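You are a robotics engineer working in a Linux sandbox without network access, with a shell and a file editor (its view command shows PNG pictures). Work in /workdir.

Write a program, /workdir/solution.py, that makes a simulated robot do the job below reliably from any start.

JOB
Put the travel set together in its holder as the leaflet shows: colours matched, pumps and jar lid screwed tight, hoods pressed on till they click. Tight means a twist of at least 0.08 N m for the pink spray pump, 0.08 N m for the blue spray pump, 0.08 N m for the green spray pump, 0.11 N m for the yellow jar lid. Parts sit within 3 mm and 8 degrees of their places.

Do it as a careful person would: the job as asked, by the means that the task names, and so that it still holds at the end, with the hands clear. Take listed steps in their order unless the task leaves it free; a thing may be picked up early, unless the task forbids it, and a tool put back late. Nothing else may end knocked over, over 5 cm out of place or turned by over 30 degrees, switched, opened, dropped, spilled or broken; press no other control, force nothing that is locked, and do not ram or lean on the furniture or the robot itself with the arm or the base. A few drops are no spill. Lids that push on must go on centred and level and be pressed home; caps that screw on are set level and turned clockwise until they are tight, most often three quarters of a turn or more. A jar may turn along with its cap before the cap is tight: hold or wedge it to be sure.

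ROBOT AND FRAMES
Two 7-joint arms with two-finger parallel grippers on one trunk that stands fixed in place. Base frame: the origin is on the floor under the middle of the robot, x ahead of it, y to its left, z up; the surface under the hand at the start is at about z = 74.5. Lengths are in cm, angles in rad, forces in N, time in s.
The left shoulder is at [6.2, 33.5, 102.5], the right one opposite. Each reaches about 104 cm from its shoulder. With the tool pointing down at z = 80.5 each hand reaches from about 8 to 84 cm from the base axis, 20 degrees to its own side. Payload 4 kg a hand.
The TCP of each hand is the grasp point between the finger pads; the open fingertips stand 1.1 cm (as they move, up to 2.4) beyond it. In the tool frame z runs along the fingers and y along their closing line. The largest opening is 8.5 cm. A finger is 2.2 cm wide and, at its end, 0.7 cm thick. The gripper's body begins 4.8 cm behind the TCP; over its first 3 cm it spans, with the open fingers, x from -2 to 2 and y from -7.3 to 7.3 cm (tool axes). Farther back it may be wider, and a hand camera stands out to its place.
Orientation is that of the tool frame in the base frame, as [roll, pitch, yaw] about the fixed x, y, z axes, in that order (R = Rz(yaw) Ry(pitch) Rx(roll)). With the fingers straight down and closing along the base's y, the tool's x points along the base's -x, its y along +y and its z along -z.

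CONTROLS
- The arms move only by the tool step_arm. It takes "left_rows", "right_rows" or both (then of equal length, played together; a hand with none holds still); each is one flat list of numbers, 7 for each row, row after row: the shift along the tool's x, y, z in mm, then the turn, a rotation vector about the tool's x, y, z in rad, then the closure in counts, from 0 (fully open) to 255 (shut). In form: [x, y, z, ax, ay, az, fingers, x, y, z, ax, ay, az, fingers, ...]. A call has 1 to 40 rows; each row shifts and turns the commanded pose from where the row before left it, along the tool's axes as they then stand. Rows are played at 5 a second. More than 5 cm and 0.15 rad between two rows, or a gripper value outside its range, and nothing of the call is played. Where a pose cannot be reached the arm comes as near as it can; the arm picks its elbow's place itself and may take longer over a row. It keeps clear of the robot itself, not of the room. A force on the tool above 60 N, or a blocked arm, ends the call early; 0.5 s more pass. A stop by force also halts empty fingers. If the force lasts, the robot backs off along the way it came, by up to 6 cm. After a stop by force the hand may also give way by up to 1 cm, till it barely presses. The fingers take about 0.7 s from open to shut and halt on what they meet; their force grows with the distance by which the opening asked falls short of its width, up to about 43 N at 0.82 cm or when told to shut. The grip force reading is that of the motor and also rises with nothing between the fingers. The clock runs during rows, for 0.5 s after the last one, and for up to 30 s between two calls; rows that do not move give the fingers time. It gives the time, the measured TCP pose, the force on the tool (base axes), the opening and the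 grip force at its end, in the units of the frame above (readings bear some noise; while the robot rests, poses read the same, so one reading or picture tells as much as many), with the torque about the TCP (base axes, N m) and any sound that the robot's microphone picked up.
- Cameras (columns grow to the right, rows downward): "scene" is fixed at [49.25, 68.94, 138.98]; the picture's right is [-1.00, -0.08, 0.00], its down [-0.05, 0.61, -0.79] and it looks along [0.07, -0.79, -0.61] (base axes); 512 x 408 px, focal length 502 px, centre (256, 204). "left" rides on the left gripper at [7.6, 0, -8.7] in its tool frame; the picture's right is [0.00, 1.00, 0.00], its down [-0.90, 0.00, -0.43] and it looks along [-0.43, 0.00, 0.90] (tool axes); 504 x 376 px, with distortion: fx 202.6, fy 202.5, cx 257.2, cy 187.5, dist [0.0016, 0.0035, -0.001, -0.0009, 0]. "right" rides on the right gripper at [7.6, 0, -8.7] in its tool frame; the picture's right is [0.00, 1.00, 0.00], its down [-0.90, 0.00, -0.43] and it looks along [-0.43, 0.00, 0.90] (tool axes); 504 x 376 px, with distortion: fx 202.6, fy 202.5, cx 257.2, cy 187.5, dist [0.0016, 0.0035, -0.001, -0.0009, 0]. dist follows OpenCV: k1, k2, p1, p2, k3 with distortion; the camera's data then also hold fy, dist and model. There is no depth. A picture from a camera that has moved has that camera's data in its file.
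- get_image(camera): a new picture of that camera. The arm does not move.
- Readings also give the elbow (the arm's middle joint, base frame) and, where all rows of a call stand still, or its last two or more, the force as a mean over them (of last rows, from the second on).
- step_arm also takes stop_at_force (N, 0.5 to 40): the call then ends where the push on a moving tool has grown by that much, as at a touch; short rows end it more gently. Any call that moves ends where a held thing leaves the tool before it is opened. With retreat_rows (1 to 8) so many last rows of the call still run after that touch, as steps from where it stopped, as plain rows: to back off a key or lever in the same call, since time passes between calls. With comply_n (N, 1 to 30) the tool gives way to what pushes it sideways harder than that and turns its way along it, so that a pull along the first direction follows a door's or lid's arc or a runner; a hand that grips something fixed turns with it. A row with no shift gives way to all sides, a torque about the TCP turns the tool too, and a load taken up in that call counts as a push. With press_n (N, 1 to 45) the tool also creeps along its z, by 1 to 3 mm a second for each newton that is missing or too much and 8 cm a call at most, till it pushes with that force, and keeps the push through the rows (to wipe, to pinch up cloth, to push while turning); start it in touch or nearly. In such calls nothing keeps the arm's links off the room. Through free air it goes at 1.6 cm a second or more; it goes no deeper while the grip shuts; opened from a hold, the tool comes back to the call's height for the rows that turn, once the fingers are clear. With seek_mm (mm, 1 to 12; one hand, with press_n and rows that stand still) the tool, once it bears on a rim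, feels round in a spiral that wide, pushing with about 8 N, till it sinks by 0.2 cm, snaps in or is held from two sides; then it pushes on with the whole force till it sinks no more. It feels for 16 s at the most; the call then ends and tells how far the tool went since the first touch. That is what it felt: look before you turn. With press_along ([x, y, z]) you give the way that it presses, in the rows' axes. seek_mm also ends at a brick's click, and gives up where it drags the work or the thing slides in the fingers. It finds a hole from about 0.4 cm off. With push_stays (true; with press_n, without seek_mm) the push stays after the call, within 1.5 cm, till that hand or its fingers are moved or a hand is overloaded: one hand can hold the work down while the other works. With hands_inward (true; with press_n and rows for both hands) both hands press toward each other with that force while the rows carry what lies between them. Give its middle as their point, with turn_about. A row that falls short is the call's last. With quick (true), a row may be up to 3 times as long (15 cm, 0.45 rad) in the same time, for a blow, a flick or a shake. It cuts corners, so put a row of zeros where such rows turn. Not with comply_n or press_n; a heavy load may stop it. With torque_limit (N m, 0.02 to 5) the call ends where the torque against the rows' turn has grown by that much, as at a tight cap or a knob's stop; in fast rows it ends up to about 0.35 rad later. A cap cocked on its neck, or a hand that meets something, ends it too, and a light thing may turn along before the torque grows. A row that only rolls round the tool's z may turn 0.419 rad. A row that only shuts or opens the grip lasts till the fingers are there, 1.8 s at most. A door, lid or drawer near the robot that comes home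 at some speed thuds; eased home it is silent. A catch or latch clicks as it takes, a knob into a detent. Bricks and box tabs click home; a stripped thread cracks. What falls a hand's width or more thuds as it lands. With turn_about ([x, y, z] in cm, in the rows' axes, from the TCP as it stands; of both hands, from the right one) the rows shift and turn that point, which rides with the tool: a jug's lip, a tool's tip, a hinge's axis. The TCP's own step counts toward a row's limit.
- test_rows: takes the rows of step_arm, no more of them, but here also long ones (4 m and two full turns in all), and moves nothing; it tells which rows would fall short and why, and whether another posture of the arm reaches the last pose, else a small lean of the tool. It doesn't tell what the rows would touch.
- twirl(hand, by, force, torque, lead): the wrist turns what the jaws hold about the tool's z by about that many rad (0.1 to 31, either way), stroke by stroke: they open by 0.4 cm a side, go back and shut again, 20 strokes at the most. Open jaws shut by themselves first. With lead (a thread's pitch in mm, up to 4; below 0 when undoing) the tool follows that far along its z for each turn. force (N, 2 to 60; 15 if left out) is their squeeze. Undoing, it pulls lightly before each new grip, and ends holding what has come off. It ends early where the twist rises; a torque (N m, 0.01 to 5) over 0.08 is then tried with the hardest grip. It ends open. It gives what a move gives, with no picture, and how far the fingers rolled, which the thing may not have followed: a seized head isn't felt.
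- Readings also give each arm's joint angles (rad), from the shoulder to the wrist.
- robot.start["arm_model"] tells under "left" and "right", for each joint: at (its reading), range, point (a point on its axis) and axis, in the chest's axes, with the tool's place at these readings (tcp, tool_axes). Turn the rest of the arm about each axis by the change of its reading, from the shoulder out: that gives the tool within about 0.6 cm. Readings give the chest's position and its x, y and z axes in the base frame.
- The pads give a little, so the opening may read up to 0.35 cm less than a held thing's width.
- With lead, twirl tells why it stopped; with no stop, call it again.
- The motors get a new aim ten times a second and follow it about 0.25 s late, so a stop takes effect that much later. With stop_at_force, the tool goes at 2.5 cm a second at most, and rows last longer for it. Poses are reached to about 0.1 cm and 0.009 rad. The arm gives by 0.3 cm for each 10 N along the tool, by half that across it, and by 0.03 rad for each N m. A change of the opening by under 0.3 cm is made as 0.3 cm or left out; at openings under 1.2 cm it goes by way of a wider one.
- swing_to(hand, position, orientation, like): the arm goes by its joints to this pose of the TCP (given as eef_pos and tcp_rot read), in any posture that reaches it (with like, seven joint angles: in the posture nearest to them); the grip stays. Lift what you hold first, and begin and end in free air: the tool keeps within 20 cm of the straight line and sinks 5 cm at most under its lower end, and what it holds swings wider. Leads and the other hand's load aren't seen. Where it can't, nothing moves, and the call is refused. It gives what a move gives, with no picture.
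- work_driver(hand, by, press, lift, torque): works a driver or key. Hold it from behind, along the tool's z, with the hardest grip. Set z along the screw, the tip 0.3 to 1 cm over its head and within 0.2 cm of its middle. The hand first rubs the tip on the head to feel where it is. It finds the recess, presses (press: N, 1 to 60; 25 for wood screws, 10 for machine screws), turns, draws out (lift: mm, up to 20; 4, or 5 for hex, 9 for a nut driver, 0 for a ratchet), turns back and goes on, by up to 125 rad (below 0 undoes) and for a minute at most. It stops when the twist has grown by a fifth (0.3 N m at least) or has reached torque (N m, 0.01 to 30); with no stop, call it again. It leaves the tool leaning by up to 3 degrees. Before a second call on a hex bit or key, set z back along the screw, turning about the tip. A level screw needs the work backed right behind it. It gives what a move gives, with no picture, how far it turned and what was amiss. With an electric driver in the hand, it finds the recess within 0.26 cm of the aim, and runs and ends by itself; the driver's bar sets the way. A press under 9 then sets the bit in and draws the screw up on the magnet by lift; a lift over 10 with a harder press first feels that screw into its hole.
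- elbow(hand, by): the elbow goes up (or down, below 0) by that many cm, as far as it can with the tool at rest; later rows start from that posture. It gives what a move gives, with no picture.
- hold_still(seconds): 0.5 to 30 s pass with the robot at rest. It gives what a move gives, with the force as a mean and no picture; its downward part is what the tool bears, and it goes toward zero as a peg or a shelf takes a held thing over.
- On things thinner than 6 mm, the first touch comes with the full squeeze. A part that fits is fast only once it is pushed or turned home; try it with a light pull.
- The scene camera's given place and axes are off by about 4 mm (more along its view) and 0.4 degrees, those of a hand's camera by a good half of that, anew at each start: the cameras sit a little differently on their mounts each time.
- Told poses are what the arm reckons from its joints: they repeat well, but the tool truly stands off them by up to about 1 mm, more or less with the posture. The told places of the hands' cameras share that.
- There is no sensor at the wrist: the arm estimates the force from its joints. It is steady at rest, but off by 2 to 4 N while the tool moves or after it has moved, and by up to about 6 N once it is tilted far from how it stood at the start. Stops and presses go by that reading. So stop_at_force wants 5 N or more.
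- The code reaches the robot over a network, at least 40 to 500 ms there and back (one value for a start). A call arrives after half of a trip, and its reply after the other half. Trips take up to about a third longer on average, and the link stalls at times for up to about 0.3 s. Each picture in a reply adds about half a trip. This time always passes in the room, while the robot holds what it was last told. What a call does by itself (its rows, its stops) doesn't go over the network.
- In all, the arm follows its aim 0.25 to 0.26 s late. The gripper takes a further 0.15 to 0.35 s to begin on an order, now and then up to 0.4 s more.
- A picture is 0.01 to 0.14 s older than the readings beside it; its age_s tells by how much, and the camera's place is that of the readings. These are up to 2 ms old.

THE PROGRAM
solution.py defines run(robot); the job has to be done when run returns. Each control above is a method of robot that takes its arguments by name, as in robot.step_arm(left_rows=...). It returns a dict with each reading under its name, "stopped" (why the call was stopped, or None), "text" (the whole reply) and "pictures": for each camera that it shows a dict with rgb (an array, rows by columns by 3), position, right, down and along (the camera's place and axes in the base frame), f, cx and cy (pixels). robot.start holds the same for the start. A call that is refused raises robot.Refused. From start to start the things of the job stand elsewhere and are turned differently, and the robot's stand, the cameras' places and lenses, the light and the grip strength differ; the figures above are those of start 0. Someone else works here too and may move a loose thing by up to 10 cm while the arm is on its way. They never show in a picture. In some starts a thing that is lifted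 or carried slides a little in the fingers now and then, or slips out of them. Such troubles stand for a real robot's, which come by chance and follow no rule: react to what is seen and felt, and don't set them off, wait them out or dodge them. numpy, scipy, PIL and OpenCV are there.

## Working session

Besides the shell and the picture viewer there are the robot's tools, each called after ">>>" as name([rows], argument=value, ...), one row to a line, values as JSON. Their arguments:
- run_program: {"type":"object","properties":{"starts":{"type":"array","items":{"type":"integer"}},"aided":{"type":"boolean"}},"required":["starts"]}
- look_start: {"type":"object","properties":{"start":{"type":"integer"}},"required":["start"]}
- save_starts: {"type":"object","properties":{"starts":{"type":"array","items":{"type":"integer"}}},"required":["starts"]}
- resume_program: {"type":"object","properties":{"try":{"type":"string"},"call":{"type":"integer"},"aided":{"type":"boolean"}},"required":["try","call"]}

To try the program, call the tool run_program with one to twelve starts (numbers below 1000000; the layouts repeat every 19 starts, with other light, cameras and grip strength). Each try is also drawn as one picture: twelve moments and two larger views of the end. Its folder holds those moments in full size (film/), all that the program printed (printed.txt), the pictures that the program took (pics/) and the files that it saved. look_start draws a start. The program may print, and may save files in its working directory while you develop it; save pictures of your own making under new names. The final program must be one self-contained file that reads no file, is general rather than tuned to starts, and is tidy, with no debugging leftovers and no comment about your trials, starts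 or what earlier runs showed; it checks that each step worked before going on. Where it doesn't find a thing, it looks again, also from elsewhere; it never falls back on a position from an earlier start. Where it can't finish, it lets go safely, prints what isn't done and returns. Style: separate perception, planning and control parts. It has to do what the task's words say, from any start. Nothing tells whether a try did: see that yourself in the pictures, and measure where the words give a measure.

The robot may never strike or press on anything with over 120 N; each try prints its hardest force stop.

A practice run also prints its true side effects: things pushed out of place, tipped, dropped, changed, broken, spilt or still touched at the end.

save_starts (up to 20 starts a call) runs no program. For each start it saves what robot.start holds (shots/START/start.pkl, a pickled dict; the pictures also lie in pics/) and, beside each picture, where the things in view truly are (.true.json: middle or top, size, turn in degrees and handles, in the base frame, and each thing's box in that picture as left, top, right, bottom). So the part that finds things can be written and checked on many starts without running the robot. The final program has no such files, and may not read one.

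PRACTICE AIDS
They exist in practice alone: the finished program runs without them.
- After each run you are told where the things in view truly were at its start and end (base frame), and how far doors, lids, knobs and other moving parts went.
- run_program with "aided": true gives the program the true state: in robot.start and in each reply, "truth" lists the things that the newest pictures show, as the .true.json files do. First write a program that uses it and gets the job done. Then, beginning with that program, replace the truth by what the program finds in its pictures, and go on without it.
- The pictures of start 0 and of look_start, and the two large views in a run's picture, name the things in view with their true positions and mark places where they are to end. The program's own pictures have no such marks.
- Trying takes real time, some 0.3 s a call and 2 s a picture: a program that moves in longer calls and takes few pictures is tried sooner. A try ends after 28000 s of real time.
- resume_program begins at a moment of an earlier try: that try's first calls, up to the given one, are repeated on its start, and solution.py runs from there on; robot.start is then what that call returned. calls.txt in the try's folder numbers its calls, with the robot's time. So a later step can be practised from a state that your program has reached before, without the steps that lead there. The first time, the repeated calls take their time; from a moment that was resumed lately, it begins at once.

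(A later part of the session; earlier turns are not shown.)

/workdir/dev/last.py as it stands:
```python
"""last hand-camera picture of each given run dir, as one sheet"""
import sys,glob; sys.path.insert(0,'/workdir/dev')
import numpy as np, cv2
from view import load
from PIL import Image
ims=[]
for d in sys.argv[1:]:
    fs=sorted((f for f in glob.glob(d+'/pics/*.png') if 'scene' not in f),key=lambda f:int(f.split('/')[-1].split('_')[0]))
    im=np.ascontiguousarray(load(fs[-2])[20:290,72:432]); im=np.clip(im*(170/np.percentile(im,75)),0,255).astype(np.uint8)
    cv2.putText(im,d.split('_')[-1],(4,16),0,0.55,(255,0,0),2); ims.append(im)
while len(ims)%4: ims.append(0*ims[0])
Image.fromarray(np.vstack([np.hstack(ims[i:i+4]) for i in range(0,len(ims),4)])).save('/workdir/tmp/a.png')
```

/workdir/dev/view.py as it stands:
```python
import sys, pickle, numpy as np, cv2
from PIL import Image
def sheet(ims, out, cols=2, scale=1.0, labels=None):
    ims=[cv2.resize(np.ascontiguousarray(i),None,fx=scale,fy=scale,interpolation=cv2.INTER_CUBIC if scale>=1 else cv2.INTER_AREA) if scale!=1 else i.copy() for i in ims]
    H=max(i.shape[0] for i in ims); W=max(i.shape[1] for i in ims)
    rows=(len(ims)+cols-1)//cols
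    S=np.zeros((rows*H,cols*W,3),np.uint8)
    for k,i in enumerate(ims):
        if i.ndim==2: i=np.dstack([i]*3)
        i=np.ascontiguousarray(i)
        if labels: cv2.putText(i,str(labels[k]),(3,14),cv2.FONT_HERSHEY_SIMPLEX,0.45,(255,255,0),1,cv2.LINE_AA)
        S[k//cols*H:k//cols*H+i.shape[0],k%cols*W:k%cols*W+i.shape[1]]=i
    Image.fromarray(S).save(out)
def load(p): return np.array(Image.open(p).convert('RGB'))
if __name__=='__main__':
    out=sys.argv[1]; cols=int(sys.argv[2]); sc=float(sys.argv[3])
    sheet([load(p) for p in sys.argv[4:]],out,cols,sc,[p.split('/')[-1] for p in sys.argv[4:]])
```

```bash
cd /workdir && cmp solution.py runs/031_start206/solution.py && echo same; sed -n '400,403p' runs/031_start206/calls.txt | cut -c1-260; for d in runs/031_*; do echo "$d snaps $(grep -ci 'snap' $d/calls.txt) crack $(grep -ci 'crack' $d/calls.txt) thud $(grep -ci 'thud' $d/calls.txt) torque $(grep -ci 'torque' $d/calls.txt)"; done; python dev/last.py runs/031_start*
```

```text
same
400 593.2 s step_arm
401 593.4 s get_image
402 593.6 s test_rows
403 597.0 s step_arm
runs/031_start190 snaps 0 crack 0 thud 0 torque 0
runs/031_start191 snaps 0 crack 0 thud 0 torque 0
runs/031_start192 snaps 0 crack 0 thud 0 torque 0
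runs/031_start193 snaps 0 crack 0 thud 0 torque 0
runs/031_start195 snaps 0 crack 0 thud 0 torque 0
runs/031_start196 snaps 0 crack 0 thud 0 torque 0
runs/031_start198 snaps 0 crack 0 thud 0 torque 0
runs/031_start200 snaps 0 crack 0 thud 0 torque 0
runs/031_start201 snaps 0 crack 0 thud 0 torque 0
runs/031_start203 snaps 0 crack 0 thud 0 torque 0
runs/031_start205 snaps 0 crack 0 thud 0 torque 0
runs/031_start206 snaps 0 crack 0 thud 0 torque 0
```

View /workdir/tmp/a.png

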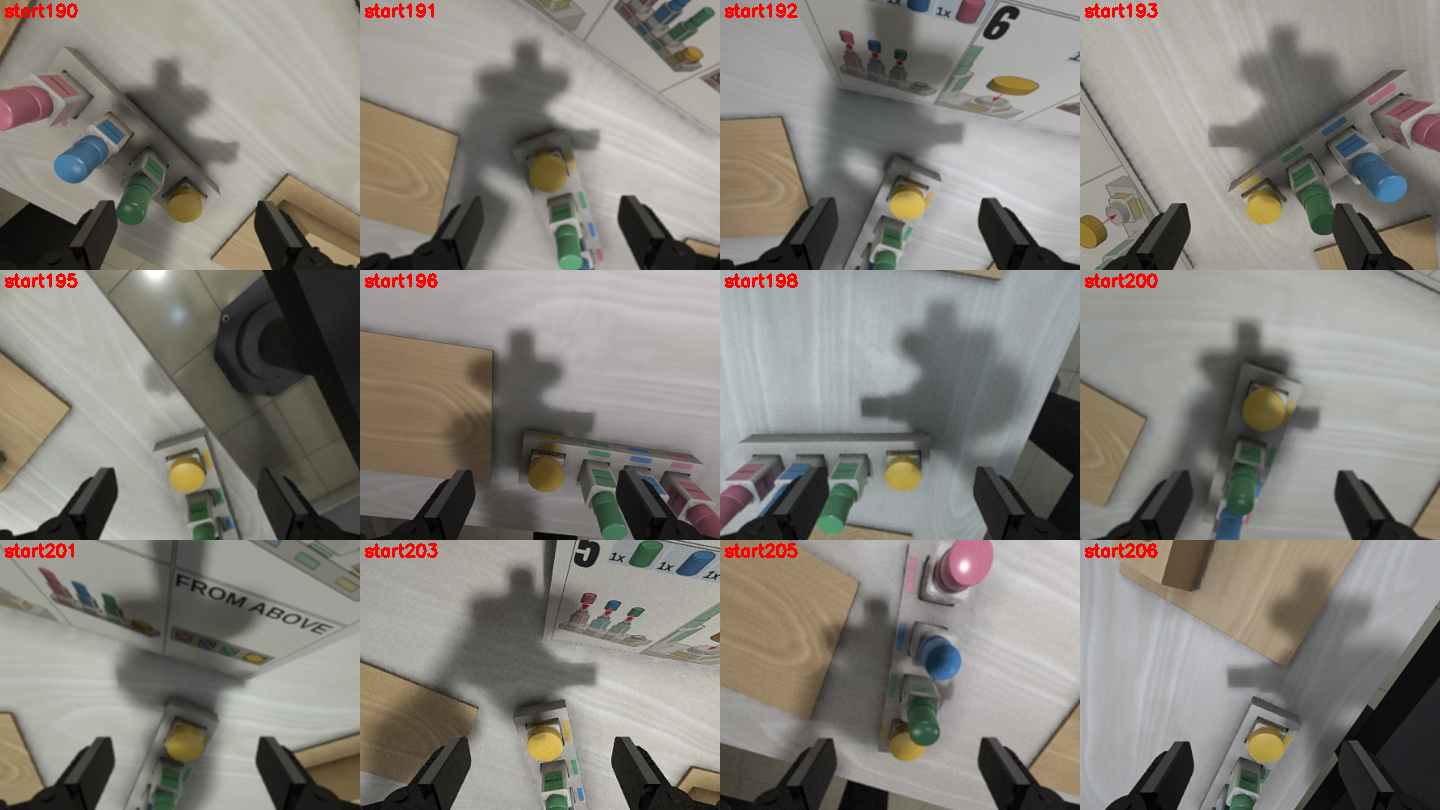

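```bash
cd /workdir && for d in runs/030_*; do echo "$d snaps $(grep -ci 'snap' $d/trace.txt) crack $(grep -ci 'crack' $d/trace.txt) thud $(grep -ci 'thud' $d/trace.txt)"; done
```

```text
runs/030_start140 snaps 3 crack 0 thud 1
runs/030_start142 snaps 3 crack 0 thud 0
runs/030_start145 snaps 3 crack 0 thud 0
runs/030_start147 snaps 3 crack 0 thud 0
runs/030_start150 snaps 3 crack 0 thud 0
runs/030_start156 snaps 3 crack 0 thud 0
runs/030_start164 snaps 3 crack 0 thud 1
runs/030_start169 snaps 3 crack 0 thud 0
```

>>> run_program(starts=[208,221,222,226])

```text
start 208: the program ran to its end; ended at 1341 s after 909 calls; force stops 0; side effects: none; picture: runs/032_start208/film.png
truly, at the start (base frame, cm): travel set holder middle [58.3, -12.5, 75.8], turned 68.0 degrees; pink travel bottle middle [62.0, 7.9, 79.5], turned 171.0 degrees; blue travel bottle middle [59.7, 34.0, 76.1], turned -165.0 degrees; green travel bottle middle [43.8, 12.8, 78.7], turned 56.0 degrees; yellow travel jar middle [69.8, 27.4, 76.6], turned -26.0 degrees; pink spray pump middle [48.1, -37.1, 75.9], turned 134.0 degrees; pink pump hood middle [52.8, -32.9, 75.7], turned -180.0 degrees; blue spray pump middle [48.5, -48.4, 75.8], turned -1.0 degrees; blue pump hood middle [57.9, -31.0, 75.8], turned 60.0 degrees; green spray pump middle [57.9, -45.1, 76.6], turned 33.0 degrees; green pump hood middle [53.3, -50.9, 76.6], turned -18.0 degrees; yellow jar lid middle [46.7, 19.5, 75.7], turned -103.0 degrees; bottle board middle [56.5, 14.0, 74.9], turned -90.0 degrees; pump rack middle [60.4, -46.2, 78.2], turned -90.0 degrees
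truly, at the end (base frame, cm): travel set holder middle [58.5, -12.7, 75.8], turned 68.0 degrees; pink travel bottle middle [55.2, -20.7, 79.2], turned -113.0 degrees; blue travel bottle middle [57.3, -15.7, 79.2], turned -23.0 degrees; green travel bottle middle [59.4, -10.7, 79.2], turned 157.0 degrees; yellow travel jar middle [61.7, -5.0, 77.1], turned 157.0 degrees; pink spray pump middle [55.2, -20.7, 80.9], turned -103.0 degrees; pink pump hood middle [55.2, -20.7, 85.1], turned -174.0 degrees; blue spray pump middle [57.3, -15.7, 80.9], turned 146.0 degrees; blue pump hood middle [57.3, -15.7, 85.1], turned 101.0 degrees; green spray pump middle [59.4, -10.7, 80.9], turned 163.0 degrees; green pump hood middle [59.4, -10.7, 85.1], turned 7.0 degrees; yellow jar lid middle [61.7, -5.0, 79.1], turned 171.0 degrees; pump rack middle [60.4, -46.2, 78.2], turned -90.0 degrees; teal face towel middle [76.5, -69.0, 76.5], its own corners [[82.7, -78.8, 75.9], [69.8, -69.0, 74.8], [69.3, -70.2, 78.6], [86.9, -59.8, 74.8]], 32% lying open
green bottle: the green bottle is no longer where it was
The travel set is complete.

start 221: the program ran to its end; ended at 1424 s after 959 calls; force stops 0; side effects: none; picture: runs/032_start221/film.png
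truly, at the start (base frame, cm): travel set holder middle [33.2, -7.8, 75.8], turned -113.0 degrees; pink travel bottle middle [50.4, 18.1, 79.5], turned 175.0 degrees; blue travel bottle middle [28.2, 24.3, 78.7], turned 92.0 degrees; green travel bottle middle [39.1, 13.5, 79.5], turned 51.0 degrees; yellow travel jar middle [27.4, 16.5, 76.6], turned 27.0 degrees; pink spray pump middle [46.2, -19.6, 75.8], turned -90.0 degrees; pink pump hood middle [32.1, -35.0, 76.6], turned 135.0 degrees; blue spray pump middle [42.6, -45.1, 76.6], turned 75.0 degrees; blue pump hood middle [35.1, -29.7, 76.6], turned -139.0 degrees; green spray pump middle [49.8, -35.2, 76.6], turned 167.0 degrees; green pump hood middle [48.5, -41.9, 76.6], turned -171.0 degrees; yellow jar lid middle [50.5, 5.6, 75.7], turned 110.0 degrees; pump rack middle [41.6, -34.7, 78.2], turned -105.0 degrees; teal face towel middle [61.6, -63.9, 76.5], its own corners [[67.7, -73.8, 75.9], [54.8, -64.0, 74.8], [54.3, -65.2, 78.6], [71.9, -54.8, 74.8]], 32% lying open; bottle board middle [42.6, 17.0, 74.9], turned -91.0 degrees; travel set leaflet middle [76.6, -14.7, 87.8], turned -107.0 degrees
truly, at the end (base frame, cm): travel set holder middle [33.3, -7.8, 75.8], turned -114.0 degrees; pink travel bottle middle [36.8, 0.1, 79.2], turned 65.0 degrees; blue travel bottle middle [34.6, -4.8, 79.2], turned 156.0 degrees; green travel bottle middle [32.5, -9.7, 79.2], turned -24.0 degrees; yellow travel jar middle [29.9, -15.4, 77.1], turned 68.0 degrees; pink spray pump middle [36.8, 0.1, 80.9], turned 56.0 degrees; pink pump hood middle [36.8, 0.1, 85.1], turned 86.0 degrees; blue spray pump middle [34.6, -4.8, 80.9], turned 173.0 degrees; blue pump hood middle [34.6, -4.8, 85.1], turned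 -102.0 degrees; green spray pump middle [32.5, -9.7, 80.9], turned -49.0 degrees; green pump hood middle [32.5, -9.7, 85.1], turned -134.0 degrees; yellow jar lid middle [29.9, -15.4, 79.1], turned -145.0 degrees; pump rack middle [41.6, -34.6, 78.2], turned -105.0 degrees; teal face towel middle [61.6, -63.9, 76.5], its own corners [[67.7, -73.8, 75.9], [54.8, -64.0, 74.8], [54.3, -65.2, 78.6], [71.9, -54.8, 74.8]], 32% lying open
blue hood: the blue hood is no longer where it was
The travel set is complete.

start 222: the program ran to its end; ended at 1512 s after 905 calls; force stops 0; side effects: none; picture: runs/032_start222/film.png
truly, at the start (base frame, cm): travel set holder middle [44.3, -2.7, 75.8], turned 36.0 degrees; pink travel bottle middle [36.7, 33.4, 79.5], turned -28.0 degrees; blue travel bottle middle [28.2, 13.2, 78.7], turned -174.0 degrees; green travel bottle middle [39.2, 21.4, 79.5], turned 79.0 degrees; yellow travel jar middle [39.4, 11.0, 77.2], turned -52.0 degrees; pink spray pump middle [45.9, -21.1, 75.8], turned -96.0 degrees; pink pump hood middle [29.3, -29.9, 75.8], turned -127.0 degrees; blue spray pump middle [41.6, -37.2, 76.6], turned -107.0 degrees; blue pump hood middle [53.1, -45.7, 75.8], turned -21.0 degrees; green spray pump middle [36.8, -47.2, 75.8], turned -35.0 degrees; green pump hood middle [32.4, -22.5, 75.8], turned 69.0 degrees; yellow jar lid middle [47.1, 14.7, 75.9], turned 147.0 degrees; pump rack middle [45.1, -32.7, 78.2], turned -83.0 degrees; teal face towel middle [61.6, -58.9, 76.5], its own corners [[67.7, -68.8, 75.9], [54.8, -59.0, 74.8], [54.3, -60.2, 78.6], [71.9, -49.8, 74.8]], 32% lying open; bottle board middle [42.0, 22.9, 74.9], turned -93.0 degrees; travel set leaflet middle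 [75.9, -11.3, 87.8], turned -77.0 degrees
truly, at the end (base frame, cm): travel set holder middle [44.5, -2.5, 75.8], turned 35.0 degrees; pink travel bottle middle [37.5, -7.5, 79.2], turned -145.0 degrees; blue travel bottle middle [41.9, -4.4, 79.2], turned -55.0 degrees; green travel bottle middle [46.3, -1.3, 79.2], turned 35.0 degrees; yellow travel jar middle [51.3, 2.3, 77.1], turned 125.0 degrees; pink spray pump middle [37.5, -7.5, 80.9], turned -60.0 degrees; pink pump hood middle [37.5, -7.5, 85.1], turned -113.0 degrees; blue spray pump middle [41.9, -4.4, 80.9], turned -52.0 degrees; blue pump hood middle [41.9, -4.4, 85.1], turned 63.0 degrees; green spray pump middle [46.3, -1.3, 80.9], turned -14.0 degrees; green pump hood middle [46.3, -1.3, 85.1], turned -68.0 degrees; yellow jar lid middle [51.3, 2.3, 79.1], turned 2.0 degrees; teal face towel middle [61.6, -58.9, 76.5], its own corners [[67.7, -68.8, 75.9], [54.8, -59.0, 74.8], [54.3, -60.2, 78.6], [71.9, -49.8, 74.8]], 32% lying open; pump rack middle [45.1, -32.7, 78.2], turned -83.0 degrees; bottle board middle [42.0, 22.9, 74.9], turned -93.0 degrees
blue pump: the blue pump is no longer where it was
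The travel set is complete.

start 226: the program ran to its end; ended at 1446 s after 987 calls; force stops 0; side effects: none; picture: runs/032_start226/film.png
truly, at the start (base frame, cm): travel set holder middle [37.5, 12.5, 75.8], turned 169.0 degrees; pink travel bottle middle [32.8, 47.2, 79.5], turned -143.0 degrees; blue travel bottle middle [43.9, 28.2, 79.5], turned -85.0 degrees; green travel bottle middle [41.0, 38.5, 79.5], turned 154.0 degrees; yellow travel jar middle [27.0, 24.9, 77.1], turned -14.0 degrees; pink spray pump middle [42.6, -26.4, 76.6], turned 1.0 degrees; pink pump hood middle [43.2, -34.3, 76.6], turned -16.0 degrees; blue spray pump middle [32.9, -21.3, 77.3], turned -148.0 degrees; blue pump hood middle [28.4, -21.2, 75.8], turned 143.0 degrees; green spray pump middle [31.4, -11.0, 75.8], turned -140.0 degrees; green pump hood middle [48.5, -11.7, 75.8], turned -83.0 degrees; yellow jar lid middle [46.2, 43.8, 75.9], turned 100.0 degrees; pump rack middle [41.5, -24.0, 78.2], turned -90.0 degrees; bottle board middle [38.2, 35.1, 74.9], turned -105.0 degrees; travel set leaflet middle [76.0, -1.1, 87.8], turned -105.0 degrees; teal face towel middle [61.6, -48.9, 76.5], its own corners [[67.7, -58.8, 75.9], [54.8, -49.0, 74.8], [54.3, -50.2, 78.6], [71.9, -39.8, 74.8]], 32% lying open
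truly, at the end (base frame, cm): travel set holder middle [37.7, 12.6, 75.8], turned 169.0 degrees; pink travel bottle middle [46.3, 11.0, 79.2], turned -101.0 degrees; blue travel bottle middle [41.0, 12.0, 79.2], turned -11.0 degrees; green travel bottle middle [35.6, 13.0, 79.2], turned -12.0 degrees; yellow travel jar middle [29.5, 14.1, 77.1], turned -11.0 degrees; pink spray pump middle [46.3, 11.0, 80.9], turned 7.0 degrees; pink pump hood middle [46.3, 11.0, 85.1], turned 120.0 degrees; blue spray pump middle [41.0, 12.0, 80.9], turned -144.0 degrees; blue pump hood middle [41.0, 12.0, 85.1], turned -88.0 degrees; green spray pump middle [35.6, 13.0, 80.9], turned 117.0 degrees; green pump hood middle [35.6, 13.0, 85.1], turned 12.0 degrees; yellow jar lid middle [29.5, 14.1, 79.1], turned 131.0 degrees; teal face towel middle [61.6, -48.9, 76.5], its own corners [[67.7, -58.8, 75.9], [54.8, -49.0, 74.8], [54.3, -50.2, 78.6], [71.9, -39.8, 74.8]], 32% lying open; bottle board middle [38.2, 35.1, 74.9], turned -105.0 degrees; pump rack middle [41.5, -24.0, 78.2], turned -90.0 degrees
green pump: the green pump is no longer where it was
The travel set is complete.
```

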